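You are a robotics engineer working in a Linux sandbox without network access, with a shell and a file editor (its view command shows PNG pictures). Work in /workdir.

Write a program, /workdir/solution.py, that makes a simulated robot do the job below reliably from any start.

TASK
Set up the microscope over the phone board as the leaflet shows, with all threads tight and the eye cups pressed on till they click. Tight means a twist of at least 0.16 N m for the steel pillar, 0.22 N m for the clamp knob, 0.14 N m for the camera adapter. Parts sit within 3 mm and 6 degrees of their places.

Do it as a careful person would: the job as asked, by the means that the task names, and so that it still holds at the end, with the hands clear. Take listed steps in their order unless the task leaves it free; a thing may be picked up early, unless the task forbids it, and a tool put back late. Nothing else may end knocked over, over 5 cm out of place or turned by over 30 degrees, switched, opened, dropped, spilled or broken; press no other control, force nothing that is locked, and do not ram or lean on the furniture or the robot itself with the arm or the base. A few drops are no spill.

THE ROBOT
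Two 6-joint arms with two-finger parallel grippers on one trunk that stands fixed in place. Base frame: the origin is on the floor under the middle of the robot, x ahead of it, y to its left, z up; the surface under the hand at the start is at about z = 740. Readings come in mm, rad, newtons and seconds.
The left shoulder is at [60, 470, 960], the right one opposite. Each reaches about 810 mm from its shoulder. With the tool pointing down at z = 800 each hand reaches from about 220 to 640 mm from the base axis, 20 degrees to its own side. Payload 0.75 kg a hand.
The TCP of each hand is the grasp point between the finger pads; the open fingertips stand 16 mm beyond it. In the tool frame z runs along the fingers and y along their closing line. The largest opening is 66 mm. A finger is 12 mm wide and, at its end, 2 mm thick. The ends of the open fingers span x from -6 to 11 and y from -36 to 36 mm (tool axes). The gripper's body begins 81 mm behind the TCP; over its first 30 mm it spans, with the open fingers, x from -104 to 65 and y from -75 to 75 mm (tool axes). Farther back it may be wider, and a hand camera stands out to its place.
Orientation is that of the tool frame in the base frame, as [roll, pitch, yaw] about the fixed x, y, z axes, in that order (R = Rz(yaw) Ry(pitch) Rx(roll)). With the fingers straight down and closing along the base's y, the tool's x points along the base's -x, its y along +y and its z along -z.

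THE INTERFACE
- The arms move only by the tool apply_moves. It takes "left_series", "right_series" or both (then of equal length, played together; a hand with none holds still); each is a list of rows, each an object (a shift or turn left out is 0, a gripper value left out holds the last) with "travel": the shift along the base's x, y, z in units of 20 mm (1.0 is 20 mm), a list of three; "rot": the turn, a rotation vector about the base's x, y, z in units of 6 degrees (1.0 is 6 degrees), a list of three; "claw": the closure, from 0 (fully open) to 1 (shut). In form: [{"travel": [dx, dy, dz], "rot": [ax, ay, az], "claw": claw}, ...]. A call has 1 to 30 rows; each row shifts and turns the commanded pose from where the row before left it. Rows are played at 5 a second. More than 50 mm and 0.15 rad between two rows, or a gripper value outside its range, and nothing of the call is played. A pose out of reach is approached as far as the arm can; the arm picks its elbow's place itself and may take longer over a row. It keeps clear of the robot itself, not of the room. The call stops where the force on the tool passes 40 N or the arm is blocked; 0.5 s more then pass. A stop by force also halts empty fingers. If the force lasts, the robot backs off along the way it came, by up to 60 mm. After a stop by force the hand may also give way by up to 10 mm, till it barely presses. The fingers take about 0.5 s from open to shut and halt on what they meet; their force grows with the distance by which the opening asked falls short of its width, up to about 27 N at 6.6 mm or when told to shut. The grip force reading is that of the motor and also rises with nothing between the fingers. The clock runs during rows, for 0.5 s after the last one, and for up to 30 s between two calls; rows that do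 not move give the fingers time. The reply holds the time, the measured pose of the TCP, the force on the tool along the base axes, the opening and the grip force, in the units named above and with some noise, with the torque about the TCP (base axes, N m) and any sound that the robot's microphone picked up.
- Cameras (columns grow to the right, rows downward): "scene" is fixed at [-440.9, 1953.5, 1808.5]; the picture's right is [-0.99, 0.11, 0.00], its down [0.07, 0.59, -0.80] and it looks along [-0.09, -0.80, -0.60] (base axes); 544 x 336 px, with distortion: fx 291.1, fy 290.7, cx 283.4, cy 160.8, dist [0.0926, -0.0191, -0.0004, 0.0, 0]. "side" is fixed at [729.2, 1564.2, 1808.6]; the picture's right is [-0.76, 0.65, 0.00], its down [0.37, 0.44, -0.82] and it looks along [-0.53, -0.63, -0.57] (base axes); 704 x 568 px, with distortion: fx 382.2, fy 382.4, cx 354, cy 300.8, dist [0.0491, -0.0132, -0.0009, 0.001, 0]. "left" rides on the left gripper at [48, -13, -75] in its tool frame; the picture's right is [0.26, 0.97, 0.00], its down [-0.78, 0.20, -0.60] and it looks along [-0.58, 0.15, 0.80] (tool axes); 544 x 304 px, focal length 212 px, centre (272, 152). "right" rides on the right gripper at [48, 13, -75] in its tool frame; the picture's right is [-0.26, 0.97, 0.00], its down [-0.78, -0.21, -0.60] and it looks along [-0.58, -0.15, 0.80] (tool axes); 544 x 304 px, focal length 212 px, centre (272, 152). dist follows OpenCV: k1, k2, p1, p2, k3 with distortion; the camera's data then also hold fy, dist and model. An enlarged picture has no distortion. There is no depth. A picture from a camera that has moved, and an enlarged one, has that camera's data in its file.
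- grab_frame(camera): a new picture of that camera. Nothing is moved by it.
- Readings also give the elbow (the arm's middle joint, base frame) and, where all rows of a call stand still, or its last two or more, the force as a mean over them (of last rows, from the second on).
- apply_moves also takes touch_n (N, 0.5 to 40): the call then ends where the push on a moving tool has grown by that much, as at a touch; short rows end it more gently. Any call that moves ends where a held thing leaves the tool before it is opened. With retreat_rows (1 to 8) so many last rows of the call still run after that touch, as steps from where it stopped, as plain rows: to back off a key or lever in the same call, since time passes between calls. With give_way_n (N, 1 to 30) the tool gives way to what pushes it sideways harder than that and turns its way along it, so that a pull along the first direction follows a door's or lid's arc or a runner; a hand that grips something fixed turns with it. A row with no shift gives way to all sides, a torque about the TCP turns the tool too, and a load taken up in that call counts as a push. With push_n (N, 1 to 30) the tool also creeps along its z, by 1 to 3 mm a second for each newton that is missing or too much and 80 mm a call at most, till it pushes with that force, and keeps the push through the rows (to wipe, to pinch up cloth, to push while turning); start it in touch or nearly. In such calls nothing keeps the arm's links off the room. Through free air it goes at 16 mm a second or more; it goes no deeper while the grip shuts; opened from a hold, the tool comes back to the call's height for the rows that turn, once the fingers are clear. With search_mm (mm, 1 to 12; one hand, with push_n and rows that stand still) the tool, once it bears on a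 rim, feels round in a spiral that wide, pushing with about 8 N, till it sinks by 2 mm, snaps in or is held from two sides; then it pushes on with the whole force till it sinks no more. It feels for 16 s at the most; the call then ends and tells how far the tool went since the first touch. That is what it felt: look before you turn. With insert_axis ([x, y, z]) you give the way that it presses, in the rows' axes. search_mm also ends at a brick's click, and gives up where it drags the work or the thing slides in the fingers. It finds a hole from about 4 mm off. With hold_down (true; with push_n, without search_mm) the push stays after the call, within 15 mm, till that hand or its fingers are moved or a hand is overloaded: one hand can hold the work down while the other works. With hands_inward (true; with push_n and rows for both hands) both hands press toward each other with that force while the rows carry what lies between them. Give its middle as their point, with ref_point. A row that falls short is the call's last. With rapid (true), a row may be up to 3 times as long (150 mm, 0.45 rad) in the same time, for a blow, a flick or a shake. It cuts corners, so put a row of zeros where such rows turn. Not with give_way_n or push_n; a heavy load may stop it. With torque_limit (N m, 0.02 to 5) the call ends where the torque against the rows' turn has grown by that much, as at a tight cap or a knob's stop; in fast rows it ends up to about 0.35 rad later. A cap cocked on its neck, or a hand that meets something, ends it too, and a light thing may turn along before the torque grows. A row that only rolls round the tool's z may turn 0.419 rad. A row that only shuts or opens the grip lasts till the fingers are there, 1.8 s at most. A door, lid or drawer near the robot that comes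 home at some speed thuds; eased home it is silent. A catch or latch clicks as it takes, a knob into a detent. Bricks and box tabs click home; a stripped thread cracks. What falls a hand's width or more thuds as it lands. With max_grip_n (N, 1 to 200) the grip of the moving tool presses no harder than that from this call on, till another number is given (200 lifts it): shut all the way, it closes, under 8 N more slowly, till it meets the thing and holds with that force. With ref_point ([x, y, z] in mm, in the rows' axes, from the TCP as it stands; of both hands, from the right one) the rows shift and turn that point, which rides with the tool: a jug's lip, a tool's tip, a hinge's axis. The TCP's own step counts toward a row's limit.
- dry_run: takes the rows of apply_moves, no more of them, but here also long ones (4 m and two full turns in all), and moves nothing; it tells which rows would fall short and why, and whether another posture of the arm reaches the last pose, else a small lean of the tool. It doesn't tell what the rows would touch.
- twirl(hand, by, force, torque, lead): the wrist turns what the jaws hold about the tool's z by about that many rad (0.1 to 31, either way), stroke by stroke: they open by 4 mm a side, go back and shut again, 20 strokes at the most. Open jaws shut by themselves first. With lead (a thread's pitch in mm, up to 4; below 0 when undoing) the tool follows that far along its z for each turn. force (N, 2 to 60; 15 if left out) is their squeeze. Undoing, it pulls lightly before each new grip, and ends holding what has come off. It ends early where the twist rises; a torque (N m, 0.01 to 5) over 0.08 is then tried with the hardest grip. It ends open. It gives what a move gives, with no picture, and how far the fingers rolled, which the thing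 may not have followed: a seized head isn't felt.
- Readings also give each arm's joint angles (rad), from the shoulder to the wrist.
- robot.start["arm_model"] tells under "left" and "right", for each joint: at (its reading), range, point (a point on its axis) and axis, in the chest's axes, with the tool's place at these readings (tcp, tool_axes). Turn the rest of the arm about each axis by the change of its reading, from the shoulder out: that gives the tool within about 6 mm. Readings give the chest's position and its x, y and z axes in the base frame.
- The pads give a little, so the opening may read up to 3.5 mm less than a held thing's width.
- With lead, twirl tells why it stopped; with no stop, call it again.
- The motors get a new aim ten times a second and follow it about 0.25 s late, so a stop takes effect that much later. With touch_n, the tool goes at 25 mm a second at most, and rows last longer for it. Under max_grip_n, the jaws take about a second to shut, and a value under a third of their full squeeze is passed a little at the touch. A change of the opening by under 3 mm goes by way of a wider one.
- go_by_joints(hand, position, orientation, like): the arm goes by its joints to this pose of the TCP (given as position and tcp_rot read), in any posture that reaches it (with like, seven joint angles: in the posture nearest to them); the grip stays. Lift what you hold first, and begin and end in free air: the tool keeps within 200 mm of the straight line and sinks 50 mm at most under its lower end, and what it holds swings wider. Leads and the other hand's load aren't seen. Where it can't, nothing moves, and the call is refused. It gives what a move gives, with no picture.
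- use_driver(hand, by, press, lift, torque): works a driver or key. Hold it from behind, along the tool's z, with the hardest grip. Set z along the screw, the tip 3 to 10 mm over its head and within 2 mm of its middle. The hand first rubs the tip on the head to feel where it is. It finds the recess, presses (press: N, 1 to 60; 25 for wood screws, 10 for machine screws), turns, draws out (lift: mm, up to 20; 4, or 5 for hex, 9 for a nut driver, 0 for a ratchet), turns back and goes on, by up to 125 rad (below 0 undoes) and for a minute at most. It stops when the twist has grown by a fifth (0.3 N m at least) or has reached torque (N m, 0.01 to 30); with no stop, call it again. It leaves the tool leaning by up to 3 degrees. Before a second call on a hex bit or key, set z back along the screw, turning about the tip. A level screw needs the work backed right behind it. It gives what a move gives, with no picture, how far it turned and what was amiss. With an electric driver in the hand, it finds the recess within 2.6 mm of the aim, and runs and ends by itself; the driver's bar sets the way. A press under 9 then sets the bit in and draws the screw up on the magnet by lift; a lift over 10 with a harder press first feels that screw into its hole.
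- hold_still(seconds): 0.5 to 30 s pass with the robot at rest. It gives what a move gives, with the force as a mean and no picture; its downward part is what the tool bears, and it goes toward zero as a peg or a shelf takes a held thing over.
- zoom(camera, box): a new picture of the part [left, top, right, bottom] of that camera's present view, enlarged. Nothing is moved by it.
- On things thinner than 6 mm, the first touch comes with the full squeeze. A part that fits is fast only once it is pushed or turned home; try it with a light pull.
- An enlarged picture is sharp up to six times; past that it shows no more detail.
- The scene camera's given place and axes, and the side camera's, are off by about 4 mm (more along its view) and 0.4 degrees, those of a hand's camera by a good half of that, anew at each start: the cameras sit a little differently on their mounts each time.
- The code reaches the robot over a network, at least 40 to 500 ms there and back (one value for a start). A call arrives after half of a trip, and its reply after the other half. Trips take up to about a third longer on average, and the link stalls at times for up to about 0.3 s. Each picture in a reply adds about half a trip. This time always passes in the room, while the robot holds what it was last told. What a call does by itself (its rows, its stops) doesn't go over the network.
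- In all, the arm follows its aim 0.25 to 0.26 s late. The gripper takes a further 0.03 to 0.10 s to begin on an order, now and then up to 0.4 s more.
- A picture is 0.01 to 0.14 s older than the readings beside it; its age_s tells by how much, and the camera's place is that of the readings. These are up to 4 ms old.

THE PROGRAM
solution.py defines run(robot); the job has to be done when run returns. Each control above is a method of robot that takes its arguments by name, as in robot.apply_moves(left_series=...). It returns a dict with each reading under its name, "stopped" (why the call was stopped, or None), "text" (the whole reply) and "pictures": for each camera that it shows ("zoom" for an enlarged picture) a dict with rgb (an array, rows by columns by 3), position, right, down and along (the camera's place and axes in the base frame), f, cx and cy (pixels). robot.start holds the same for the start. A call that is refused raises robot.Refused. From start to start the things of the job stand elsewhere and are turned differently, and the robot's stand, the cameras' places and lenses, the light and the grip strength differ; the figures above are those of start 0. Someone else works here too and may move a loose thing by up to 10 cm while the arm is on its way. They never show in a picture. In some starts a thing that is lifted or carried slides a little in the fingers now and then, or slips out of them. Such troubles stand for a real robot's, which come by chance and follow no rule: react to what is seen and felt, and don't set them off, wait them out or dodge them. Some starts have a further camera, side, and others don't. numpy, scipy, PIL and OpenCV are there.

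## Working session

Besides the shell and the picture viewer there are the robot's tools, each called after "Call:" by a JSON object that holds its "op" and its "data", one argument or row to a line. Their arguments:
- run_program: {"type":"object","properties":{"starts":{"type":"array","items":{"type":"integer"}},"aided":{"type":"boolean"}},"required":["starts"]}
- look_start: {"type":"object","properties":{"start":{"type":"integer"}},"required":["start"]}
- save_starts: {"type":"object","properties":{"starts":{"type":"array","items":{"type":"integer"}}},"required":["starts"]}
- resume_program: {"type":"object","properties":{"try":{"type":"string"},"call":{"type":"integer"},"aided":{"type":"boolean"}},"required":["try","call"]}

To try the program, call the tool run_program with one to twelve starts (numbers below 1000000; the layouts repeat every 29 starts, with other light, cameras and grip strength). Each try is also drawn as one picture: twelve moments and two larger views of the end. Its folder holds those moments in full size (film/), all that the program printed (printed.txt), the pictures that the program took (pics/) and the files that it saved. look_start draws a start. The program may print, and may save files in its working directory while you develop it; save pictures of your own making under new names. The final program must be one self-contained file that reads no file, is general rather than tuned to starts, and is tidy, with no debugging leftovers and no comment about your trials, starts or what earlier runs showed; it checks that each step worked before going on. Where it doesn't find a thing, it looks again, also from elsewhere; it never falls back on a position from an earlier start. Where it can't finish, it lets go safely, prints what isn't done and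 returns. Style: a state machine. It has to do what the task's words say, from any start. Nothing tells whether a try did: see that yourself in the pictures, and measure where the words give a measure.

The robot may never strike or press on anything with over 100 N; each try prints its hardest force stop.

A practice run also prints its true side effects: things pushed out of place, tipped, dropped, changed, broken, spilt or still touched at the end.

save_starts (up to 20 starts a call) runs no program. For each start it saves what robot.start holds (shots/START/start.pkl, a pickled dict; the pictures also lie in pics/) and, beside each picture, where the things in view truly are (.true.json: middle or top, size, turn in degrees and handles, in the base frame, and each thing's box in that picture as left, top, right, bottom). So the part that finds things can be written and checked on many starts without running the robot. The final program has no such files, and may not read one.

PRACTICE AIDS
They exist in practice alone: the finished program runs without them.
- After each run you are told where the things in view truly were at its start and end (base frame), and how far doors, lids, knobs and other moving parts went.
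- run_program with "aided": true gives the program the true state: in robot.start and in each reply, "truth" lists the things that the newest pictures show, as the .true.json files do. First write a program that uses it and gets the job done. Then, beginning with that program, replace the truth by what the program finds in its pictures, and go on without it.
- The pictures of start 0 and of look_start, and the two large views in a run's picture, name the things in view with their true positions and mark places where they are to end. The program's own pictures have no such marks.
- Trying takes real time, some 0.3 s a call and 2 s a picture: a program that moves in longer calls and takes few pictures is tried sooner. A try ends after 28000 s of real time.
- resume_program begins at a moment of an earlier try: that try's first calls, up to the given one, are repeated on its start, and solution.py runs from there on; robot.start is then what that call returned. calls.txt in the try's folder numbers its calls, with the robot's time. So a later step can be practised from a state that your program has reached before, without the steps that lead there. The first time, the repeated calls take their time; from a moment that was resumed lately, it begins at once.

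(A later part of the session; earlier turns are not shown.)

```bash
cd /workdir && cat src/30_vision.py src/40_arm.py
```

```text
# --------------------------------------------------------------------------
# Pictures, and fitting shapes to their edges
# --------------------------------------------------------------------------

BINS = 8

# How the materials look beside the table top, on a log scale:
# (share, brightness, redness, blueness, and the spread of each).
TABLE_LOOK = [(0.85, 0, 0, 0, 0.15, 0.04, 0.035), (0.15, -0.45, 0.02, 0, 0.3, 0.05, 0.04)]
LOOKS = {
    BLACK: [(0.6, -0.8, 0.25, 0.1, 0.4, 0.07, 0.06), (0.4, -1.1, 0.1, 0.03, 0.3, 0.09, 0.06)],
    WHITE: [(0.65, 0.48, 0.27, 0.07, 0.17, 0.06, 0.06), (0.35, -0.1, 0.2, 0.06, 0.35, 0.08, 0.06)],
    METAL: [(0.4, -0.42, 0.04, 0.02, 0.22, 0.07, 0.05), (0.6, 0.05, 0.24, 0.1, 0.45, 0.08, 0.06)],
    RED: [(1.0, -0.7, 1.15, -0.03, 0.35, 0.3, 0.15)],
    YELLOW: [(1.0, 0.2, 0.27, -0.5, 0.35, 0.15, 0.22)],
    CYAN: [(1.0, 0.0, -0.52, 0.3, 0.25, 0.2, 0.09)],
    BLUE: [(1.0, -0.55, -0.3, 0.6, 0.35, 0.2, 0.2)],
    GREEN: [(0.7, -0.35, 0.1, -0.02, 0.25, 0.08, 0.07), (0.3, -0.2, 0.22, 0.02, 0.45, 0.1, 0.1)],
    GREY: [(1.0, -0.1, 0.25, 0.1, 0.3, 0.06, 0.05)],
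}


def density(tones, look):
    return sum(row[0] / np.prod(row[4:]) * np.exp(-0.5 * (((tones - row[1:4]) / row[4:]) ** 2).sum(-1))
               for row in np.array(look, np.float32))


class Picture:
    """One picture with its lens. `T` is the camera's pose (x right, y down, z along), and
    `blockers` are the bodies that ride with the camera, given in its axes. `tint` is the
    table's redness and blueness in this camera."""

    def __init__(self, data, T, blockers=(), tint=None):
        self.rgb, self.T, self.blockers, self.tint = data["rgb"], T, list(blockers), tint
        self.f, self.centre = float(data["f"]), np.array([data["cx"], data["cy"]], float) - 0.5
        self.height, self.width = self.rgb.shape[:2]
        self._fields = {}

    def relief(self):
        """The picture's slopes along x and y, and the factor that gives them in units of its noise."""
        image = self.rgb.astype(np.float32)
        grey = image.mean(2, keepdims=True)
        gx, gy = self.slopes(cv2.GaussianBlur(grey + 1.5 * cv2.GaussianBlur(image - grey, (0, 0), 0.7), (0, 0), 0.9))
        boost = 60 / (cv2.GaussianBlur(grey, (0, 0), 1.5) + 22)
        noise = max(0.35, float(np.percentile(np.sqrt((gx[::3, ::3] ** 2).mean(2)) * boost[::3, ::3], 45)))
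        return gx, gy, boost / noise, noise

    def tones(self):
        """Brightness, redness and blueness on a log scale, at half size."""
        v = np.log(cv2.resize(self.rgb.astype(np.float32), None, fx=0.5, fy=0.5, interpolation=cv2.INTER_AREA) + 8)
        return np.stack([v.mean(-1), v[..., 0] - v[..., 1], v[..., 2] - v[..., 1]], -1)

    def clear(self):
        """Which half-size pixels the fingers leave free."""
        rays = self.rays(4)
        free = self.in_sight(self.T[:3, 3] + 500 * rays.reshape(-1, 3), [], None).reshape(rays.shape[:2])
        return cv2.resize(cv2.erode(free.astype(np.uint8), np.ones((3, 3))), self.tones.shape[1::-1]) > 0

    def table_tint(self):
        """The commonest redness and blueness among the pixels that look down at the table."""
        tints = self.tones[self.clear & (self.rays(2)[..., 2] < -0.7)][::7, 1:]
        some = tints[::max(1, len(tints) // 200)]
        near = np.linalg.norm(some[:, None] - tints, axis=2) < 0.06
        colourful = np.minimum(np.linalg.norm(some, axis=1), 0.2) ** 2
        return np.median(tints[near[np.argmax(near.sum(1) * colourful)]], axis=0)

    def odds(self):
        """For each material and, last, for the table: the log odds at each half-size pixel
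        against the background."""
        tones, tint = self.tones[self.clear], self.tint
        for reach in (0.12, 0.08, 0.06):
            table = tones[np.linalg.norm(tones[:, 1:] - tint, axis=1) < reach]
            table = table if len(table) > 300 else tones * (1, 0, 0) + np.r_[0, self.tint]
            tint = np.median(table[:, 1:], axis=0)
        tones = self.tones - np.r_[np.percentile(table[:, 0], 60), tint].astype(np.float32)
        materials = np.array([density(tones, look) for look in [LOOKS[k] for k in range(len(LOOKS))] + [TABLE_LOOK]])
        background = 0.7 * materials[-1] + 0.3 * materials[:-1].mean(0) + 0.05
        odds = np.minimum(np.log(0.12 + 0.88 * (materials + 0.02) / background), 2.2) * self.clear
        return np.pad(odds, ((0, 0), (1, 1), (1, 1))).astype(np.float32)

    def likeness(self, shape, poses, odds=None):
        """For each pose, the evidence from the colours that the shape is there (per pixel of
        a plain picture)."""
        odds = self.odds if odds is None else odds
        T = (inv(self.T) @ poses).astype(np.float32)
        patches = shape.patches.astype(np.float32)
        x = T[:, :3, :3] @ patches[:, :3].T + T[:, :3, 3:]
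        depth = np.maximum(x[:, 2], 20)
        area = np.maximum(-(T[:, :3, :3] @ patches[:, 3:6].T * x).sum(1), 0) * patches[:, 7] / depth ** 3
        u, v = (np.clip((self.f * x[:, k] / depth + self.centre[k] + 0.5) / 2 + 1, 0, odds.shape[2 - k] - 1).astype(int)
                for k in (0, 1))
        return (odds[patches[:, 6].astype(int), v, u] * area * (x[:, 2] > 20)).sum(1) * 200 ** 2

    def forget(self):
        """Frees the memory that the edge fits took."""
        self._fields = {}
        self.__dict__.pop("relief", None)

    @staticmethod
    def slopes(image):
        return (cv2.Sobel(image, cv2.CV_32F, 1, 0, scale=0.125), cv2.Sobel(image, cv2.CV_32F, 0, 1, scale=0.125))

    def project(self, points):
        """Pixels of points given in the camera's axes."""
        return self.f * points[..., :2] / np.maximum(points[..., 2:], 1.0) + self.centre

    def pixels(self, points):
        """Pixels of points given in the base frame."""
        return self.project(apply(inv(self.T), points))

    def rays(self, step):
        """Lines of sight (base axes) through the middles of cells of so many pixels."""
        v, u = np.mgrid[:self.height // step, :self.width // step]
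        flat = ((np.stack([u, v], -1) + 0.5) * step - 0.5 - self.centre) / self.f
        return unit(np.concatenate([flat, np.ones(u.shape + (1,))], -1)) @ self.T[:3, :3].T

    def inside(self, pixels, border=2):
        return ((pixels > border) & (pixels + border < (self.width - 1, self.height - 1))).all(-1)

    def sample(self, image, pixels):
        flat = pixels.reshape(len(pixels), -1, 2).astype(np.float32)
        out = cv2.remap(image, flat[..., 0], flat[..., 1], cv2.INTER_LINEAR, borderMode=cv2.BORDER_REPLICATE)
        return out.reshape(pixels.shape[:-1] + (-1,))

    def field(self, scale):
        """For each edge direction, how near each pixel of the shrunk picture is to such an edge."""
        if scale not in self._fields:
            tone = np.log(self.rgb.astype(np.float32) + 22) * 60
            small = cv2.resize(tone, None, fx=1 / scale, fy=1 / scale, interpolation=cv2.INTER_AREA)
            gx, gy = self.slopes(cv2.GaussianBlur(1.5 * small - 0.5 * small.mean(2, keepdims=True), (0, 0), 0.8))
            xx, yy, xy = (gx * gx).mean(2), (gy * gy).mean(2), (gx * gy).mean(2)
            angle = 0.5 * np.arctan2(2 * xy, xx - yy)
            power = np.sqrt(xx + yy)
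            v, u = np.mgrid[:len(small), :small.shape[1]].astype(np.float32)
            ridge = np.ones(power.shape, bool)
            for sign in (1, -1):
                ridge &= power >= cv2.remap(power, u + sign * np.cos(angle), v + sign * np.sin(angle),
                                            cv2.INTER_LINEAR, borderMode=cv2.BORDER_REPLICATE)
            strength = ridge * power ** 2 / (power ** 2 + (4 * self.relief[3]) ** 2)
            planes = []
            for k in range(BINS):
                plane = (strength * np.cos(angle - k * np.pi / BINS) ** 12).astype(np.float32)
                near = np.minimum(cv2.GaussianBlur(plane, (0, 0), 1.3) * 3.3, 1)
                planes.append(near - 0.6 * cv2.GaussianBlur(near, (0, 0), 5))
            self._fields[scale] = np.array(planes)
        return self._fields[scale]

    def crossings(self, pixels, normals, reach):
        """The edges met along each normal: their distances and how clear they are."""
        s = np.arange(-reach - 1, reach + 2, dtype=float)
        tangents = normals[:, ::-1] * (1, -1)
        grid = (pixels[:, None, None] + s[:, None, None] * normals[:, None, None]
                + np.arange(-3, 4, 1.5)[:, None] * tangents[:, None, None])
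        gx, gy = (self.sample(slope, grid).mean(2) for slope in self.relief[:2])
        nx, ny = normals[:, 0, None, None], normals[:, 1, None, None]
        across = np.sqrt(((gx * nx + gy * ny) ** 2).mean(2))
        along = ((gx * ny - gy * nx) ** 2).mean(2)[:, 1:-1]
        a, b, c = across[:, :-2], across[:, 1:-1], across[:, 2:]
        peak = (b >= a) & (b > c) & self.inside(grid[:, 1:-1, 2], 1)
        place = s[1:-1] + np.clip(0.5 * (c - a) / np.maximum(2 * b - a - c, 1e-6), -0.5, 0.5)
        power = b * self.sample(self.relief[2], grid[:, 1:-1, 2])[..., 0]
        clear = peak * power ** 3 / (power ** 3 + 2.6 ** 3) * (b ** 2 / (b ** 2 + 4 * along + 1e-9)) ** 2
        clear *= 0.6 + 0.4 * power / (power + 12)
        best = np.argsort(-clear, axis=1)[:, :5]
        return np.take_along_axis(place, best, 1), np.take_along_axis(clear, best, 1)

    def in_sight(self, points, bodies, own):
        """Which points (base frame) no body hides from the camera."""
        eye = self.T[:3, 3]
        free = np.ones(len(points), bool)
        rays = unit(points - eye)
        for body in list(bodies) + [Body(b.shape, self.T @ b.T, b.margin) for b in self.blockers]:
            to = body.middle - eye
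            near = free & (to @ to - np.maximum(rays @ to, 0) ** 2 < (body.shape.size + 3) ** 2)
            if near.any():
                back = inv(body.T)
                margin = 0.0 if body is own else body.margin
                free[near] = ~body.shape.hides(apply(back, eye), apply(back, points[near]), margin)
        return free

    def outline(self, body, bodies):
        """The body's visible edge points: camera-frame points, pixels, normals, weights."""
        T = inv(self.T) @ body.T
        p, t, w, out, index = body.shape.outline(inv(T)[:3, 3])
        x = apply(T, p)
        pixels = self.project(x)
        keep = (x[:, 2] > 15) & self.inside(pixels, 4)
        keep[keep] = self.in_sight(apply(body.T, p[keep]), bodies, body)
        x, pixels = x[keep], pixels[keep]
        along = self.project(x + t[keep] @ T[:3, :3].T) - pixels
        length = np.linalg.norm(along, axis=1)
        w = w[keep] * np.minimum(length * body.shape.step / 6, 1)
        return x, pixels, unit(along[:, ::-1] * (1, -1)), w, index[keep]


class Body:
    """A shape at a pose."""

    def __init__(self, shape, T, margin=0.0):
        self.shape, self.T, self.margin = shape, T, margin

    @property
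    def middle(self):
        return apply(self.T, self.shape.middle)

    def corners(self, margin=0.0):
        return apply(self.T, list(itertools.product(*zip(self.shape.low - margin, self.shape.high + margin))))


class Unknown:
    """A pose that a fit may change, with the bodies and cameras that ride on it."""

    def __init__(self, T, cov, riders):
        self.T, self.start, self.info = T, T, np.linalg.inv(cov)
        self.cov, self.riders = cov, [(r, inv(T) @ r.T) for r in riders]

    def place(self, T):
        self.T = T
        for rider, mount in self.riders:
            rider.T = T @ mount

    def carries(self, thing):
        return any(thing is rider for rider, _ in self.riders)


class Fit:
    """Moves the unknown poses till the bodies' edges lie on the pictures' edges."""

    def __init__(self, pictures, bodies, unknowns, others=()):
        self.pictures, self.bodies, self.unknowns = pictures, bodies, unknowns
        self.solids = list(bodies) + [b for b in others if not any(b is a for a in bodies)]
        self.support = {}

    def traces(self, only=None):
        """For each body in each picture: its edge points and how their pixels follow the unknowns."""
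        for picture, body in itertools.product(self.pictures, self.bodies):
            signs = [u.carries(body) - u.carries(picture) for u in self.unknowns]
            if not any(signs) or (only is not None and not signs[only]):
                continue
            x, pixels, normals, weights, index = picture.outline(body, self.solids)
            if len(x) < 3:
                continue
            lens = np.zeros((len(x), 2, 3))
            lens[:, 0, 0] = lens[:, 1, 1] = picture.f / x[:, 2]
            lens[:, :, 2] = -picture.f * x[:, :2] / x[:, 2:] ** 2
            flow = np.zeros((len(x), 2, 6 * len(signs)))
            for k, (unknown, sign) in enumerate(zip(self.unknowns, signs)):
                if sign:
                    T = inv(picture.T) @ unknown.T
                    rows = lens @ T[:3, :3]
                    local = apply(inv(T), x)[:, None]
                    flow[:, :, 6 * k:6 * k + 6] = sign * np.concatenate([rows, np.cross(local, rows)], 2)
            yield picture, body, pixels, normals, weights, flow, index

    def glance(self, k, rounds=10):
        """Brings a very unsure pose near by the colours alone."""
        unknown, rng = self.unknowns[k], np.random.default_rng(0)
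        root, mean, scatter = np.linalg.cholesky(unknown.cov), np.zeros(6), 1.7 * np.eye(6)
        for _ in range(rounds):
            z = rng.multivariate_normal(mean, scatter, 1200)
            moves = unknown.T @ nudges(z @ root.T) @ inv(unknown.T)
            score = np.zeros(len(z))
            for picture, body in itertools.product(self.pictures, self.bodies):
                if unknown.carries(body) != unknown.carries(picture):
                    way = moves if unknown.carries(body) else np.linalg.inv(moves)
                    score += picture.likeness(body.shape, way @ body.T)
            best = z[np.argsort(0.002 * abs(score.max()) * (z ** 2).sum(1) - score)[:60]]
            mean, scatter = best.mean(0), 1.5 * np.cov(best.T) + 1e-5 * np.eye(6)
        unknown.place(unknown.T @ nudge(root @ mean))
        unknown.cov = root @ (4 * scatter + 0.003 * np.eye(6)) @ root.T

    def search(self, k, keep=1):
        """Tries many poses within one unknown's spread and returns the best few that differ."""
        unknown, rng = self.unknowns[k], np.random.default_rng(0)
        traces = [(p, px, n, w, flow[:, :, 6 * k:6 * k + 6]) for p, _, px, n, w, flow, _ in self.traces(k)]
        if not traces:
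            return [unknown.T]
        every = max(1, sum(len(t[1]) for t in traces) // 220)
        traces = [(p, px[::every], n[::every], w[::every], flow[::every]) for p, px, n, w, flow in traces]
        root = np.linalg.cholesky(unknown.cov)
        across = np.vstack([np.einsum("nk,nkj->nj", n, flow) for _, _, n, _, flow in traces]) @ root
< truncated lines 288-350 >
...own in enumerate(self.unknowns):
                unknown.place(unknown.T @ nudge(delta[6 * k:6 * k + 6]))
        self.cov, self.seen = np.linalg.inv(seen + prior), seen
        hit = np.minimum((clear * np.exp(-0.5 * (gaps / 1.2) ** 2)).max(1) / 0.7, 1)
        ends = np.cumsum([len(r[5]) for r in self.rows])
        for row, hits in zip(self.rows, np.split(hit, ends[:-1])):
            got, total = self.support.get(id(row[1]), (0.0, 0.0))
            self.support[id(row[1])] = (got + hits @ row[5], total + row[5].sum())
        away = away + delta
        self.surprise = float(np.sqrt(away @ prior @ away))
        return float((hit - 0.3) @ weights) - 0.5 * self.surprise ** 2

    def run(self, tries=3):
        """Searches each unknown in turn, then refines all of them together."""
        best = -np.inf
        for k, unknown in enumerate(self.unknowns):
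            before, results = [u.T for u in self.unknowns], []
            for T in self.search(k, tries):
                for u, old in zip(self.unknowns, before):
                    u.place(old)
                unknown.place(T)
                alone = Fit(self.pictures, self.bodies, [unknown], self.solids)
                results.append((alone.refine((2.5, 1.2)), unknown.T))
            unknown.place(max(results, key=lambda r: r[0])[1])
        return max(best, self.refine((1.8, 1.1, 0.8)))

    def share(self, *bodies):
        """The share of the bodies' expected edges that the pictures show."""
        got, total = np.sum([self.support.get(id(body), (0.0, 0.0)) for body in bodies], axis=0)
        return got / (total + 3)


# --------------------------------------------------------------------------
# One arm: kinematics, the errors of its readings, and joint-level moves
# --------------------------------------------------------------------------

UPPER_ARM, FOREARM, HAND = np.array([59.55, 0, 300.0]), 300.0, 199.74
LOWEST = np.array([-3.0, -1.7, 0.48, -2.95, 0.14, -2.98])
HIGHEST = np.array([3.0, 1.235, 2.75, 2.95, 1.95, 2.98])
FRICTION = np.array([4.7, 12.5, 6.0, 2.0, 2.5, 1.7]) / 1000
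SOFTNESS = np.array([20.0, 3.3, 3.3, 18.0, 15.0, 60.0]) / 1000
JOINT_AXES = (2, 1, 1, 2, 1, 2)
LINKS = np.array([EYE, EYE, pose(p=UPPER_ARM), shift(0, 0, FOREARM), EYE, EYE, shift(0, 0, HAND)])
LEVERS = np.array([600.0, 600.0, 450.0, 150.0, 220.0, 90.0])
CAMERA, FRAME = np.array([47.7, -12.6, -75.0]), np.array([544.0, 304.0])


class Trouble(Exception):
    """A step did not go as planned; it may be tried again."""


class Blocked(Trouble):
    """A move was stopped on its way."""


def link_frames(q):
    """Frames of the six joints and of the tool, seen from the shoulder (q may hold many postures)."""
    steps = np.tile(LINKS, q.shape[:-1] + (1, 1, 1))
    cos, sin = np.cos(q), np.sin(q)
    for k, axis in enumerate(JOINT_AXES):
        i, j = (axis + 1) % 3, (axis + 2) % 3
        steps[..., k, i, i] = steps[..., k, j, j] = cos[..., k]
        steps[..., k, j, i], steps[..., k, i, j] = sin[..., k], -sin[..., k]
    return list(itertools.accumulate((steps[..., k, :, :] for k in range(7)), np.matmul))


def jacobian(q):
    frames = link_frames(q)
    axes = np.array([T[:3, k] for T, k in zip(frames, JOINT_AXES)])
    levers = frames[6][:3, 3] - np.array([T[:3, 3] for T in frames[:6]])
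    return np.vstack([np.cross(axes, levers).T, axes.T])


def joint_solution(T):
    """Joints for one or many tool poses seen from the shoulder, with the wrist bent forward."""
    wrist = T[..., :3, 3] - HAND * T[..., :3, 2]
    x, y, z = wrist[..., 0], wrist[..., 1], wrist[..., 2]
    upper, lean = norm(UPPER_ARM), np.arctan2(UPPER_ARM[0], UPPER_ARM[2])
    elbow = np.arccos(np.clip((x * x + y * y + z * z - upper ** 2 - FOREARM ** 2) / (2 * upper * FOREARM), -1, 1))
    q = np.zeros(T.shape[:-2] + (6,))
    q[..., 0], q[..., 2] = np.arctan2(y, x), elbow + lean
    q[..., 1] = (np.arctan2(np.hypot(x, y), z) - lean
                 - np.arctan2(FOREARM * np.sin(elbow), upper + FOREARM * np.cos(elbow)))
    M = np.swapaxes(link_frames(q)[2][..., :3, :3], -1, -2) @ T[..., :3, :3]
    q[..., 3] = np.arctan2(M[..., 1, 2], M[..., 0, 2])
    q[..., 4] = np.arccos(np.clip(M[..., 2, 2], -1, 1))
    q[..., 5] = np.arctan2(M[..., 2, 1], -M[..., 2, 0])
    return q


def leeway(q):
    """How far each posture is from the nearest joint limit or singular pose, in rad."""
    return (np.minimum(q - LOWEST, HIGHEST - q) * (1, 3, 1, 1, 1, 1)).min(-1)


def sag(q):
    """How far the arm's own weight turns each joint beyond its aim."""
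    upper = np.sin(q[1] + 0.196)
    fore, hand = np.sin(q[1] + q[2]), link_frames(q)[6][:3, 2] @ (np.cos(q[0]), np.sin(q[0]), 0)
    elbow = 0.0098 * fore + 0.0012 * hand
    return np.array([0, 0.017 * upper + elbow, elbow, 0, 0.002 * hand, 0])


class Arm:
    def __init__(self, rig, name, side):
        self.rig, self.name = rig, name
        self.shoulder = np.array([60.0, 470.0 * side, 960.0])
        self.signs = np.array([-side, 1, 1, -side, 1, -side])
        self.errors = np.zeros(15)
        self.read(rig.robot.start)
        first = rig.robot.start["pictures"][name]
        self.given_mount = pose((inv(self.read_tool) @ camera_pose(first))[:3, :3], CAMERA * (1, side, 1))
        self.given_shift = (camera_pose(first) - self.read_tool @ self.given_mount)[:3, 3]
        self.tint = Picture(first, camera_pose(first), finger_bodies(inv(self.mount()), self.opening)).table_tint()
        self.aim = self.goal = self.q
        self.trim = np.zeros(6)
        self.claw, self.held, self.parked = OPEN, None, False
        self.home = self.solve(shift(300, 430 * side, 1080) @ turn_y(np.pi))

    def read(self, reply):
        self.read_tool = pose(Rotation.from_euler("xyz", reply[self.name + "_tcp_rot"]).as_matrix(),
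                              reply[self.name + "_position"])
        self.q = joint_solution(pose(p=-self.shoulder) @ self.read_tool)
        self.opening, self.grip = reply[self.name + "_grip_width"], reply[self.name + "_grip_force"]
        self.force = np.array(reply.get(self.name + "_mean force", reply[self.name + "_wrist_force"]))
        self.moment = np.array(reply[self.name + "_moment"])

    def tool(self, q=None, errors=None):
        """The tool's true pose at these joint readings."""
        errors = self.errors if errors is None else errors
        return pose(p=self.shoulder + errors[6:9]) @ link_frames((self.q if q is None else q) + errors[:6])[6]

    def mount(self, errors=None):
        return self.given_mount @ nudge((self.errors if errors is None else errors)[9:])

    def solve(self, T):
        """Joint readings at which the tool is truly at T."""
        return wrap(joint_solution(pose(p=-self.shoulder - self.errors[6:9]) @ T) - self.errors[:6])

    def balls(self, postures, opening, load=None):
        """For each posture, balls (x, y, z, radius) that fill the hand, its load and the forearm."""
        frames = link_frames(postures + self.errors[:6])
        finger = FINGER_BALLS + (0, opening / 2, 0, 0)
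        hand = [finger, finger * (1, -1, 1, 1), PALM_BALLS, np.r_[apply(self.given_mount, (0, 0, -10)), 21]]
        hand = np.vstack(hand + ([] if load is None else [load]))
        groups = [(frames[6], hand), (frames[2], FOREARM_BALLS)]
        middles = [b[:, :3] @ np.swapaxes(T[:, :3, :3], 1, 2) + T[:, None, :3, 3] for T, b in groups]
        radii = np.r_[hand[:, 3], FOREARM_BALLS[:, 3]]
        return np.concatenate(middles, 1) + self.shoulder + self.errors[6:9], radii

    def camera(self, q=None):
        return self.tool(q) @ self.mount()

    def line(self, A, B, step=8.0):
        """Joints along the straight way from A to B, or None where there is no such way."""
        change = offset(A, B)
        count = int(max(norm(change[:3]) / step, norm(change[3:]) / 0.05)) + 2
        path = self.solve(np.array([between(A, B, t) for t in np.linspace(0, 1, count)]))
        return path if leeway(path).min() > -0.06 and abs(np.diff(path, axis=0)).max() < 0.5 else None

    @staticmethod
    def timed(path, speed):
        """One posture for each row along the path, easing in and out (speed in mm/s)."""
        dense = np.vstack([path[0]] + [np.linspace(a, b, int(abs(b - a).max() / 0.04) + 2)[1:]
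                                       for a, b in zip(path, path[1:])])
        tools = link_frames(dense)[6]
        turns = Rotation.from_matrix(tools[1:, :3, :3] @ np.swapaxes(tools[:-1, :3, :3], 1, 2)).magnitude()
        rows = np.max([np.linalg.norm(np.diff(tools[:, :3, 3], axis=0), axis=1) / min(speed / 5, 38),
                       turns / min(speed / 500, 0.115), abs(np.diff(dense, axis=0)).max(1) / 0.2], axis=0) + 1e-9
        marks = np.r_[0, np.cumsum(rows)]
        count = int(marks[-1] + 1) + (2 if marks[-1] > 1.5 else 0)
        pace = np.minimum(np.minimum(np.arange(count) + 1, count - np.arange(count)) * 0.34, 1)
        times = np.cumsum(pace) / pace.sum() * marks[-1]
        return list(np.array([np.interp(times, marks, column) for column in dense.T]).T)

    def give(self, q, force, at):
        """How far a force (N, base axes) at a point of the tool frame turns each joint."""
        lever = link_frames(q)[6][:3, :3] @ at
        return SOFTNESS * (jacobian(q).T @ np.r_[force, np.cross(lever, force)]) / 1000

    def follow(self, postures, opening=None, push=None, **options):
        """Plays one posture a row. Each joint is aimed off by its sag and, while it has to move, by its
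        friction; `push` is a force that the held part is to press with."""
        self.claw = self.claw if opening is None else opening
        load = (0, 0, 0), (0, 0, 0)
        if self.held:
            load = -self.held.weight * UP, apply(self.held.T, self.held.thing.shape.middle)
        rest, friction = self.q, FRICTION * (1 + 0.055 * norm(load[0]))
        for first in range(0, len(postures), 30):
            rows, before = [], link_frames(self.aim)[6]
            for q in postures[first:first + 30]:
                way = np.sign(q - rest) * (abs(q - rest) * LEVERS > 0.4)
                rest, self.goal, pressing = np.where(way, q, rest), q, 0
                if push is not None:
                    pressing = self.give(q, push, self.held.T[:3, 3])
                    way = np.where(abs(pressing) > FRICTION / 4, np.sign(pressing), way)
                self.aim = rest - sag(q) - self.give(q, *load) + friction * way + pressing + self.trim
                after = link_frames(self.aim)[6]
                rows.append({"travel": ((after - before)[:3, 3] / 20).tolist(),
                             "rot": (rotvec(after[:3, :3] @ before[:3, :3].T) / (6 * DEG)).tolist(),
                             "claw": float(np.clip(1 - self.claw / OPEN, 0, 1))})
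                before = after
            reply = self.rig.call("apply_moves", **{self.name + "_series": rows}, **options)
            if reply["stopped"] or any("reach" in key for key in reply):
                self.goal, self.aim = self.q, self.q - sag(self.q) - self.give(self.q, *load)
                raise Blocked(f"the {self.name} arm was stopped: {reply['stopped']}")

    def fingers(self, *openings):
        """Works the fingers while the arm stays where it is."""
        for opening in openings:
            self.follow([self.q], opening)

    def travel(self, corners, speed=190.0, **options):
        corners, self.trim = [self.goal] + list(corners), np.zeros(6)
        self.follow([q for pair in zip(corners, corners[1:]) for q in self.timed(pair, speed)], **options)

    def slide(self, T, speed=60.0, **options):
        path = self.line(self.tool(self.goal), T)
        if path is None:
            raise Trouble(f"the {self.name} arm cannot go straight on")
        self.follow(self.timed(path, speed), **options)

    def settle(self, miss, limit, tries=4):
        """Aims at the goal again, in free air, till miss(tool) is under the limit."""
        for _ in range(tries):
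            if miss(self.tool()) < limit:
                break
            self.trim = np.clip(self.trim + 0.25 * (self.goal - self.q), -0.008, 0.008)
            self.follow([self.goal])
        return miss(self.tool())

    def jump(self, q):
        """Goes by the robot's own joint move, which also brings aim and command together."""
        T = pose(p=self.shoulder) @ link_frames(q)[6]
        self.rig.call("go_by_joints", hand=self.name, position=T[:3, 3].tolist(),
                      orientation=Rotation.from_matrix(T[:3, :3]).as_euler("xyz").tolist(),
                      like=np.insert(q * self.signs, 2, 0).tolist())
        self.aim, self.goal, self.trim = q, self.q, np.zeros(6)

    def snap(self, points=None, box=None):
        """A picture of this hand's camera, enlarged round the given points or to a box of pixels."""
        if points is not None:
            local = apply(inv(self.camera()), points)
            pixels = self.rig.lens * local[:, :2] / np.maximum(local[:, 2:], 10) + FRAME / 2
            low, high = np.clip(pixels.min(0), 0, FRAME), np.clip(pixels.max(0), 0, FRAME)
            half = FRAME / 2 * np.clip(((high - low) / FRAME).max(), 0.2, 1)
            middle = np.clip((low + high) / 2, half, FRAME - half)
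            box = np.r_[middle - half, middle + half].tolist()
        if box is None:
            data = self.rig.call("grab_frame", camera=self.name)["pictures"][self.name]
        else:
            data = self.rig.call("zoom", camera=self.name, box=box)["pictures"]["zoom"]
        q = joint_solution(pose(p=-self.shoulder - self.given_shift) @ camera_pose(data) @ inv(self.given_mount))
        picture = Picture(data, self.camera(q), finger_bodies(inv(self.mount()), self.opening), self.tint)
        picture.q, picture.tool = q, self.tool(q)
        return picture


def camera_pose(data):
    u, _, v = np.linalg.svd(np.array([data["right"], data["down"], data["along"]], float).T)
    return pose(u @ v, data["position"])


class Rig:
    """The robot with its two arms and its latest readings."""

    def __init__(self, robot):
        self.robot, self.lens, self.sounds = robot, robot.start["pictures"]["right"]["f"], []
        self.right, self.left = Arm(self, "right", -1), Arm(self, "left", 1)
        self.arms = [self.right, self.left]

    def blank(self, T, blockers, rows=304):
        """A picture without content, for telling what a hand's camera would show."""
        return Picture({"rgb": np.zeros((rows, 544, 3), np.uint8), "f": self.lens, "cx": 272, "cy": 152}, T, blockers)

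    def call(self, tool, **arguments):
        try:
            reply = getattr(self.robot, tool)(**arguments)
        except self.robot.Refused as reason:
            raise Trouble(f"{tool} was refused: {reason}") from None
        for arm in self.arms:
            if arm.name + "_position" in reply:
                arm.read(reply)
        self.sounds += [line for line in reply["text"].splitlines() if "click" in line or "thud" in line or "crack" in line]
        return reply
```

```bash
cd /workdir && cat src/50_scene.py src/55_calibration.py src/60_survey.py
```

```text
# --------------------------------------------------------------------------
# The scene: what stands where, and ways through it
# --------------------------------------------------------------------------

class Thing(Body):
    """A part of the kit or another known thing. Once mounted, it has the pose `seat` on its `host`."""

    def __init__(self, name, T):
        super().__init__(SHAPES[name], T)
        self.name, self.host, self.seat = name, None, None

    def chain(self):
        return [self] + (self.host.chain() if self.host else [])


def block(low, high, T=EYE):
    """A space that the arms keep out of."""
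    return Body(Shape(1e4).box(low, high, GREY).done(), T)


class Scene:
    FAR = 50.0

    def __init__(self):
        self.base, self.things, self.blocks = None, [], []
        self.trunk = block((-300, -560, 0), (180, 560, 832))
        for y in (470, -470):
            self.trunk.shape.lathe([(100, 832, 940, GREY)], shift(60, y, 0))
        self.random = np.random.default_rng(1)

    def named(self, name):
        return [thing for thing in self.things if thing.name == name]

    def mount(self, thing, host, seat):
        thing.host, thing.seat = host, seat
        for each in sorted(self.things, key=lambda t: len(t.chain())):
            if each.host:
                each.T = each.host.T @ each.seat

    def follow(self, thing, T):
        """Turns a mounted part on its seat to the pose at which it was seen. The head takes the focus arm along."""
        if thing.name == "microscope head":
            carrier = thing.host
            ring = apply(inv(carrier.T), T[:3, 3])
            self.mount(carrier, carrier.host, carrier.seat @ turn_z(np.arctan2(-ring[1], -ring[0])))
        slides = thing.name in ("stage mat", "phone board", "brass washer")
        self.mount(thing, thing.host, thing.seat @ nudge(offset(thing.T, T) * (slides, slides, 0, 0, 0, 1)))

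    def slide(self, change, point, share):
        """Moves the base over the table by a share of what a change of pose does at a point."""
        moved = pose(p=point + share * (apply(change, point) - point) * (1, 1, 0))
        moved = moved @ turn_z(share * heading(change)) @ pose(p=-point)
        self.base.T = moved @ self.base.T
        self.mount(self.base, None, None)
        return moved

    def obstacles(self, *without):
        return [self.trunk] + self.blocks + [t for t in self.things if not any(t is w for w in without)]

    def gaps(self, middles, radii, bodies):
        """The least distance of each row of balls to the table and to each of the bodies."""
        radii = np.broadcast_to(radii, middles.shape[:-1])
        gaps = [(middles[..., 2] - radii).min(-1) - TABLE]
        low, high = middles.min((0, 1)) - radii.max() - self.FAR, middles.max((0, 1)) + radii.max() + self.FAR
        for body in bodies:
            if norm(body.middle - np.clip(body.middle, low, high)) < body.shape.size:
                near = ((middles - body.middle) ** 2).sum(-1) < (body.shape.size + radii + self.FAR) ** 2
                gap = np.full(radii.shape, self.FAR)
                gap[near] = body.shape.distance(apply(inv(body.T), middles[near])) - radii[near]
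                gaps.append(gap.min(-1))
        return np.minimum(gaps, self.FAR)

    def room(self, arm, postures, opening=None):
        """For each posture, the free space round the arm and what it holds."""
        load = arm.held and arm.held.balls()
        middles, radii = arm.balls(np.atleast_2d(postures), arm.opening if opening is None else opening, load)
        return self.gaps(middles, radii, self.obstacles(arm.held and arm.held.thing)).min(0)

    def route(self, arm, target, opening=None, margin=22.0):
        """Corners of a free way in joint space from where the arm is to the target."""
        start, opening = arm.goal, max(arm.opening, opening or 0)
        ends = np.array([start, target])
        tight = self.room(arm, ends, opening) - 1.5

        def length(a, b):
            return np.linalg.norm((a - b) * LEVERS, axis=-1)

        def free(a, b):
            way = np.linspace(a, b, int(length(a, b) / 12) + 2)
            need = np.minimum((tight + 0.12 * length(way[:, None], ends)).min(1), margin)
            return all((self.room(arm, way[part], opening) > need[part]).all()
                       for part in (slice(2, None, 6), slice(None)) if len(way[part]))

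        def near(q, reach):
            steps = self.random.normal(size=(14, 6)) * (0.4, 0.4, 0.5, 0.5, 0.5, 0.5) + (0, -0.7, 0, 0, 0, 0)
            return [v for v in np.clip(q + reach * steps, LOWEST + 0.1, HIGHEST - 0.1) if free(q, v)]

        if free(start, target):
            return [target]
        firsts, lasts, tried = [start], [target], {(0, 0)}
        for reach in (0.15, 0.3, 0.5, 0.8, 0.3, 1.1):
            firsts, lasts = firsts + near(start, reach), lasts + near(target, reach)
            pairs = sorted(set(itertools.product(range(len(firsts)), range(len(lasts)))) - tried,
                           key=lambda p: (length(start, firsts[p[0]]) + length(firsts[p[0]], lasts[p[1]])
                                          + length(lasts[p[1]], target)))
            for i, j in pairs[::max(1, len(pairs) // 40)]:
                tried.add((i, j))
                if free(firsts[i], lasts[j]):
                    return [firsts[i]] * (i > 0) + [lasts[j]] * (j > 0) + [target]
        raise Trouble(f"there is no free way for the {arm.name} arm")

    def go(self, arm, target, opening=None):
        """Takes the arm to a posture, once the other one is out of the way."""
        for other in arm.rig.arms:
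            if other is not arm:
                self.park(other)
        arm.parked = False
        arm.travel(self.route(arm, target, opening), opening=opening)

    def park(self, arm):
        if not arm.parked:
            arm.travel(self.route(arm, arm.home))
            arm.jump(arm.home)
            arm.parked = True

    def viewpoints(self, arm, point, near, far, opening, slant=50 * DEG, above=8 * DEG, margin=22.0):
        """Free postures from which the hand's camera has the point a little above its picture's middle."""
        count, draw = 4000, self.random.uniform
        angles = np.c_[draw(-np.pi, np.pi, count), np.pi - slant * np.sqrt(draw(0, 1, count)), draw(-np.pi, np.pi, count)]
        cameras = np.tile(EYE, (count, 1, 1))
        cameras[:, :3, :3] = Rotation.from_euler("ZYZ", angles).as_matrix()
        cameras[:, :3, 3] = point - cameras[:, :3, 2] * draw(near, far, (count, 1))
        postures = arm.solve(cameras @ turn_x(-above) @ inv(arm.mount()))
        postures = postures[(leeway(postures) > 0.2) & (abs(postures[:, 3]) < 1.9) & (postures[:, 4] < 1.7)][:400]
        return postures[self.room(arm, postures, opening) > margin] if len(postures) else postures


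# --------------------------------------------------------------------------
# Calibration: the readings are off by degrees, so each arm learns its errors
# from views of its own fingers and of the fixed base
# --------------------------------------------------------------------------

class Calibration:
    ARM_SPREAD = np.r_[0.02, 0.015, 0.02, 0.06, 0.06, 0.06, [4.0] * 3, [2.0] * 3, [0.3 * DEG] * 3]
    SCATTER = spread(0.35, 0.35, 0.12, 0.12)

    def __init__(self, rig, base):
        self.arms, self.base, self.first_guess, self.views = rig.arms, base, base.T, []
        self.prior = np.r_[self.ARM_SPREAD, self.ARM_SPREAD, 40.0, 40.0, 8 * DEG]
        self.state, self.cov = np.zeros(33), np.diag(self.prior ** 2)

    def base_pose(self, state):
        return self.first_guess @ shift(*state[30:32], 0) @ turn_z(state[32])

    def camera(self, arm, q, state):
        """The camera's pose as seen from the base, or from the tool if q is None."""
        errors = state[15 * self.arms.index(arm):][:15]
        return (EYE if q is None else inv(self.base_pose(state)) @ arm.tool(q, errors)) @ arm.mount(errors)

    def slope(self, arm, q):
        """How the camera's pose, in its own axes, follows the unknown errors."""
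        back, J = inv(self.camera(arm, q, self.state)), np.zeros((6, 33))
        for k in np.r_[15 * self.arms.index(arm) + np.arange(15), 30:33]:
            D = (back @ self.camera(arm, q, self.state + 1e-5 * np.eye(33)[k]) - EYE) / 1e-5
            J[:, k] = np.r_[D[:3, 3], D[2, 1], D[0, 2], D[1, 0]]
        return J

    def doubt(self, arm, q):
        """Covariance of the camera's pose at this posture."""
        J = self.slope(arm, q)
        return J @ self.cov @ J.T + self.SCATTER

    def learn_fingers(self, arm, picture):
        """Fits the camera to the ends of its own open fingers; tells whether they were seen well."""
        picture.T, picture.blockers, fingers = arm.given_mount, [], finger_bodies(EYE, arm.opening)
        fit = Fit([picture], fingers, [Unknown(picture.T, spread(2.5, 2.5, 0.3, 0.3), [picture])])
        fit.run()
        note("fingers", arm.name, fit.share(fingers[0]), fit.share(fingers[1]), offset(arm.given_mount, picture.T), fit=fit)  # DEV
        good = min(fit.share(finger) for finger in fingers) > 0.6
        if good:
            self.add(arm, None, picture.T, fit.seen, spread(0.15, 0.2, 0.05, 0.05))
        return good

    def learn(self, arm, picture, others=()):
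        """Fits the camera to the base in the picture; tells whether that gave a good view."""
        unknown = Unknown(picture.T, 2 * self.doubt(arm, picture.q) + spread(2, 2, 0.4, 0.4), [picture])
        fit = Fit([picture], [self.base], [unknown], others)
        fit.glance(0)
        fit.run(4)
        note("learn", arm.name, fit.share(self.base), fit.surprise, fit=fit)  # DEV
        good = fit.share(self.base) > 0.62 and fit.support[id(self.base)][0] > 60
        if good:
            self.add(arm, picture.q, inv(self.base.T) @ picture.T, fit.seen, self.SCATTER)
        return good

    def add(self, arm, q, seen, sharpness, scatter):
        self.views.append((arm, q, seen, np.linalg.inv(np.linalg.inv(sharpness + 1e-4 * np.eye(6)) + scatter)))
        for robust in (0, 0, 1, 1):
            info, pull = np.diag(self.prior ** -2), -self.state / self.prior ** 2
            for seer, q, seen, weight in self.views:
                miss, J = offset(self.camera(seer, q, self.state), seen), self.slope(seer, q)
                weight = weight / (1 + robust * miss @ weight @ miss / 25)
                info, pull = info + J.T @ weight @ J, pull + J.T @ weight @ miss
            self.cov = np.linalg.inv(info)
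            self.state = self.state + self.cov @ pull
        self.base.T = self.base_pose(self.state)
        for k, each in enumerate(self.arms):
            each.errors = self.state[15 * k:15 * k + 15]

    def count(self, arm, fingers=False):
        return sum(seer is arm and (q is None) == fingers for seer, q, _, _ in self.views)

    def most_telling(self, arm, postures):
        """The posture whose view would teach the most, without going far for it."""
        def gain(q):
            return np.linalg.slogdet(self.doubt(arm, q))[1] - norm((q - arm.goal) * LEVERS) / 500
        return max(postures[:25], key=gain)


# --------------------------------------------------------------------------
# Finding things on the table
# --------------------------------------------------------------------------

def resting(name, lies, turns):
    """The ways a thing may stand, with its middle over the origin."""
    poses = [turn_z(a * DEG) @ T for T in lies for a in turns]
    return np.array([shift(*-apply(T, SHAPES[name].middle)[:2], 0) @ T for T in poses])


HALF, FULL = range(0, 180, 12), range(0, 360, 12)
LYING = [shift(0, 0, 5.2) @ turn_x(side * 87 * DEG) for side in (1, -1)]
RESTS = {name: resting(name, *ways) for name, ways in {
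    **{name: ([EYE], [0]) for name in SHAPES},
    "stage mat": ([EYE], HALF), "board rest": ([EYE], HALF), "lamp holder": ([EYE], HALF),
    "phone board": ([shift(0, 0, 12)], FULL), "spot lamp": (LYING, FULL),
    "focus arm": ([EYE], FULL), "microscope head": ([EYE], FULL), "leaflet": ([EYE], range(-21, 22, 3)),
}.items()}
LOPSIDED = ("phone board", "spot lamp", "focus arm", "microscope head")
ROUND = [name for name, poses in RESTS.items() if len(poses) == 1 and name != "base"]


def table_grid(step, low=(190, -730), high=(880, 520)):
    x, y = np.meshgrid(np.arange(low[0], high[0], step), np.arange(low[1], high[1], step), indexing="ij")
    return np.stack([x, y, np.full(x.shape, TABLE)], -1)


def looseness(thing, across, spin):
    """An unknown for a thing that rests on the table, turning about its middle."""
    lean = 5.0 if thing.name == "spot lamp" else 0.6
    spin = 0.01 if thing.name in ROUND else spin
    return Unknown(pose(p=thing.middle), spread(across, 0.7 + lean / 2, lean, spin), [thing])


class Search:
    """Explains the colours in some pictures by things that stand on the table."""

    STEP = 6

    def __init__(self, pictures, known):
        self.pictures, self.known, self.refuted = pictures, [], []
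        self.cells = table_grid(self.STEP)
        views, bare = self.votes([picture.odds for picture in pictures])
        self.seen, self.bare = views > 0, bare > 0
        plain = cv2.erode(self.bare.astype(np.uint8), np.ones((5, 5))) > 0
        self.low = self.cells[plain].min(0)[:2] - 2.5 * self.STEP if plain.any() else np.zeros(2)
        self.busy = cv2.dilate((bare < 0.55 * views).astype(np.uint8), np.ones((5, 5))) > 0
        self.odds = []
        for picture in pictures:
            rays, eye = picture.rays(2), picture.T[:3, 3]
            ground = eye + rays * ((TABLE - eye[2]) / np.minimum(rays[..., 2:], -1e-3))
            self.odds.append(picture.odds * np.pad((ground[..., :2] > self.low).all(-1) & (ground[..., 0] < 1100), 1))
        for thing in known:
            self.explain(thing)

    def votes(self, odds):
        """For each cell, how many pictures show it, and how many show it as bare table."""
        views, bare = np.zeros((2,) + self.cells.shape[:2])
        for picture, planes in zip(self.pictures, odds):
            local = apply(inv(picture.T), self.cells)
            pixels = picture.project(local)
            table = picture.sample(planes[-1], pixels / 2 + 0.75)[..., 0]
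            seen = picture.inside(pixels) & (local[..., 2] > 20) & (table != 0)
            views, bare = views + seen, bare + seen * (table > 0)
        return views, bare

    def strange(self):
        """The cells that are neither bare nor explained."""
        views, bare = self.votes(self.odds)
        return cv2.morphologyEx(((views > 0) & (bare == 0)).astype(np.uint8), cv2.MORPH_OPEN, np.ones((3, 3)))

    def blocks(self):
        """The wall beside the table, and low blocks over whatever else lies on it."""
        found = [block((-200, self.low[1] - 200, 0), (1200, self.low[1] + 3, 1600))]
        for x, y, wide, high, area in cv2.connectedComponentsWithStats(self.strange())[2][1:]:
            if area * self.STEP ** 2 > 2500 and area > 0.4 * wide * high:
                found.append(block(self.cells[y, x], self.cells[y + high - 1, x + wide - 1] + 45 * UP))
        return found

    def explain(self, thing):
        """Takes the thing's pixels out of the evidence for others."""
        self.known.append(thing)
        self.bare |= self.seen & (thing.shape.distance(apply(inv(thing.T), self.cells + 6 * UP)) < 8)
        for picture, odds in zip(self.pictures, self.odds):
            eye = apply(inv(thing.T), picture.T[:3, 3])
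            rays = picture.rays(2) @ thing.T[:3, :3]
            covered = thing.shape.hides(eye, eye + 1500 * rays.reshape(-1, 3), 1.5).reshape(rays.shape[:2])
            odds[:, 1:-1, 1:-1] *= ~covered

    def score(self, name, poses):
        total, middles = np.zeros(len(poses)), poses[:, :3, :3] @ SHAPES[name].middle + poses[:, :3, 3]
        for picture, odds in zip(self.pictures, self.odds):
            local = apply(inv(picture.T), middles)
            border = -picture.f * SHAPES[name].size / np.maximum(local[:, 2:], 20)
            near = np.flatnonzero((local[:, 2] > 20) & picture.inside(picture.project(local), border))
            for part in np.array_split(near, len(near) // 2000 + 1):
                total[part] += picture.likeness(SHAPES[name], poses[part], odds)
        return total

    def openness(self, radius):
        """For each cell, the share of bare table in a ring round it."""
        steps = np.arange(-15, 16) * self.STEP
        ring = (abs(np.hypot(steps, steps[:, None]) - radius - 10) < 8).astype(np.float32)
        bare, seen = (cv2.filter2D(cells.astype(np.float32), -1, ring) for cells in (self.bare, self.seen))
        return np.clip(bare / (seen + 1), 0, 1)

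    def candidates(self, name, where, count):
        """The best places for one kind of thing."""
        usable = np.zeros(self.busy.shape, bool)
        every = int(SHAPES[name].size / 90 + 1.4)
        usable[::every, ::every] = True
        for place in [place for kind, place in self.refuted if kind == name]:
            usable &= np.linalg.norm(self.cells[..., :2] - place, axis=-1) > 20
        usable &= self.cells[..., 0] > 600 if name == "leaflet" else self.seen if name in ROUND else self.busy
        usable &= where(self.cells)
        alone = self.openness(min(SHAPES[name].size, 70))[usable] ** (3 * (name != "leaflet"))
        places, alone = self.cells[usable][alone > 0.02], alone[alone > 0.02]
        poses = np.repeat(RESTS[name][None], len(places), 0)
        poses[..., :3, 3] += places[:, None]
        scores = self.score(name, poses.reshape(-1, 4, 4)).reshape(poses.shape[:2]) * alone[:, None]
        found = []
        for _ in range(count):
            if not scores.size or scores.max() <= 0:
                break
            place = places[scores.max(1).argmax()]
            near = np.linalg.norm(places - place, axis=1) < max(25, 0.6 * SHAPES[name].size)
            for _ in range(1 + (name in LOPSIDED)):
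                i, j = np.unravel_index((scores * near[:, None]).argmax(), scores.shape)
                found.append((name, self.polish(name, poses[i, j]), place[:2]))
                scores[np.ix_(near, RESTS[name][:, :3, 1:3].reshape(-1, 6) @ poses[i, j, :3, 1:3].ravel() > 1.5)] = 0
            scores[near] = 0
        return found

    def polish(self, name, T):
        rng, middle = np.random.default_rng(0), pose(p=apply(T, SHAPES[name].middle))
        for size in (1.0, 0.4):
            steps = rng.normal(size=(60, 6)) * size * (3.5, 3.5, 0, 0, 0, 0 if name in ROUND else 0.08)
            poses = np.concatenate([[T], middle @ nudges(steps) @ inv(middle) @ T])
            T = poses[self.score(name, poses).argmax()]
        return T

    def confirm(self, name, T):
        """Fits the edges; returns the thing and the share of its edges that are there."""
        thing = Thing(name, T)
        evidence = np.array([p.likeness(thing.shape, T[None], odds)[0] for p, odds in zip(self.pictures, self.odds)])
        pictures = [self.pictures[k] for k in np.argsort(-evidence)[:2] if evidence[k] > 0.1 * evidence.max()]
        unknowns = [looseness(thing, max(3.0, thing.shape.size / 25), 5.0)]
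        unknowns += [Unknown(p.T, spread(0.7, 0.7, 0.15, 0.15), [p]) for p in pictures[1:]]
        fit = Fit(pictures, [thing], unknowns, self.known)
        fit.run(2)
        note("confirm", name, thing.T[:3, 3], fit.share(thing), fit=fit)  # DEV
        for unknown in unknowns[1:]:
            unknown.place(unknown.start)
        return thing, fit.share(thing)

    def find(self, names, where=lambda cells: True):
        """Those of the named things that the pictures show; the big ones are sought first."""
        missing, found = list(names), []
        for size in (150, 60, 0, 0, 0):
            kinds = [name for name in dict.fromkeys(missing) if SHAPES[name].size > size]
            options = [o for name in kinds for o in self.candidates(name, where, 2 + missing.count(name))]
            checked = {}
            while options:
                weights = [self.score(name, T[None])[0] * checked.get(id(T), (None, 0.9))[1] ** 2
                           for name, T, _ in options]
                name, T, place = options[int(np.argmax(weights))]
                if max(weights) < 40:
                    break
                if id(T) not in checked:
                    checked[id(T)] = self.confirm(name, T)
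                    continue
                thing, share = checked[id(T)]
                if share > 0.52 and not any(self.overlap(thing, other) for other in self.known):
                    note("found", name, thing.T[:3, 3], max(weights), share)  # DEV
                    found += [thing] + [Thing("board rest", thing.T @ shift(0, 0, -12))] * (name == "phone board")
                    for each in found[-1 - (name == "phone board"):]:
                        self.explain(each)
                    missing.remove(name)
                options = [o for o in options if o[0] in missing and o[1] is not T]
                self.refuted.append((name, place))
        return found

    @staticmethod
    def overlap(thing, other):
        inner = apply(inv(other.T) @ thing.T, thing.shape.patches[:, :3] - thing.shape.patches[:, 3:6])
        return (other.shape.distance(inner) < 0).mean() > 0.15
```

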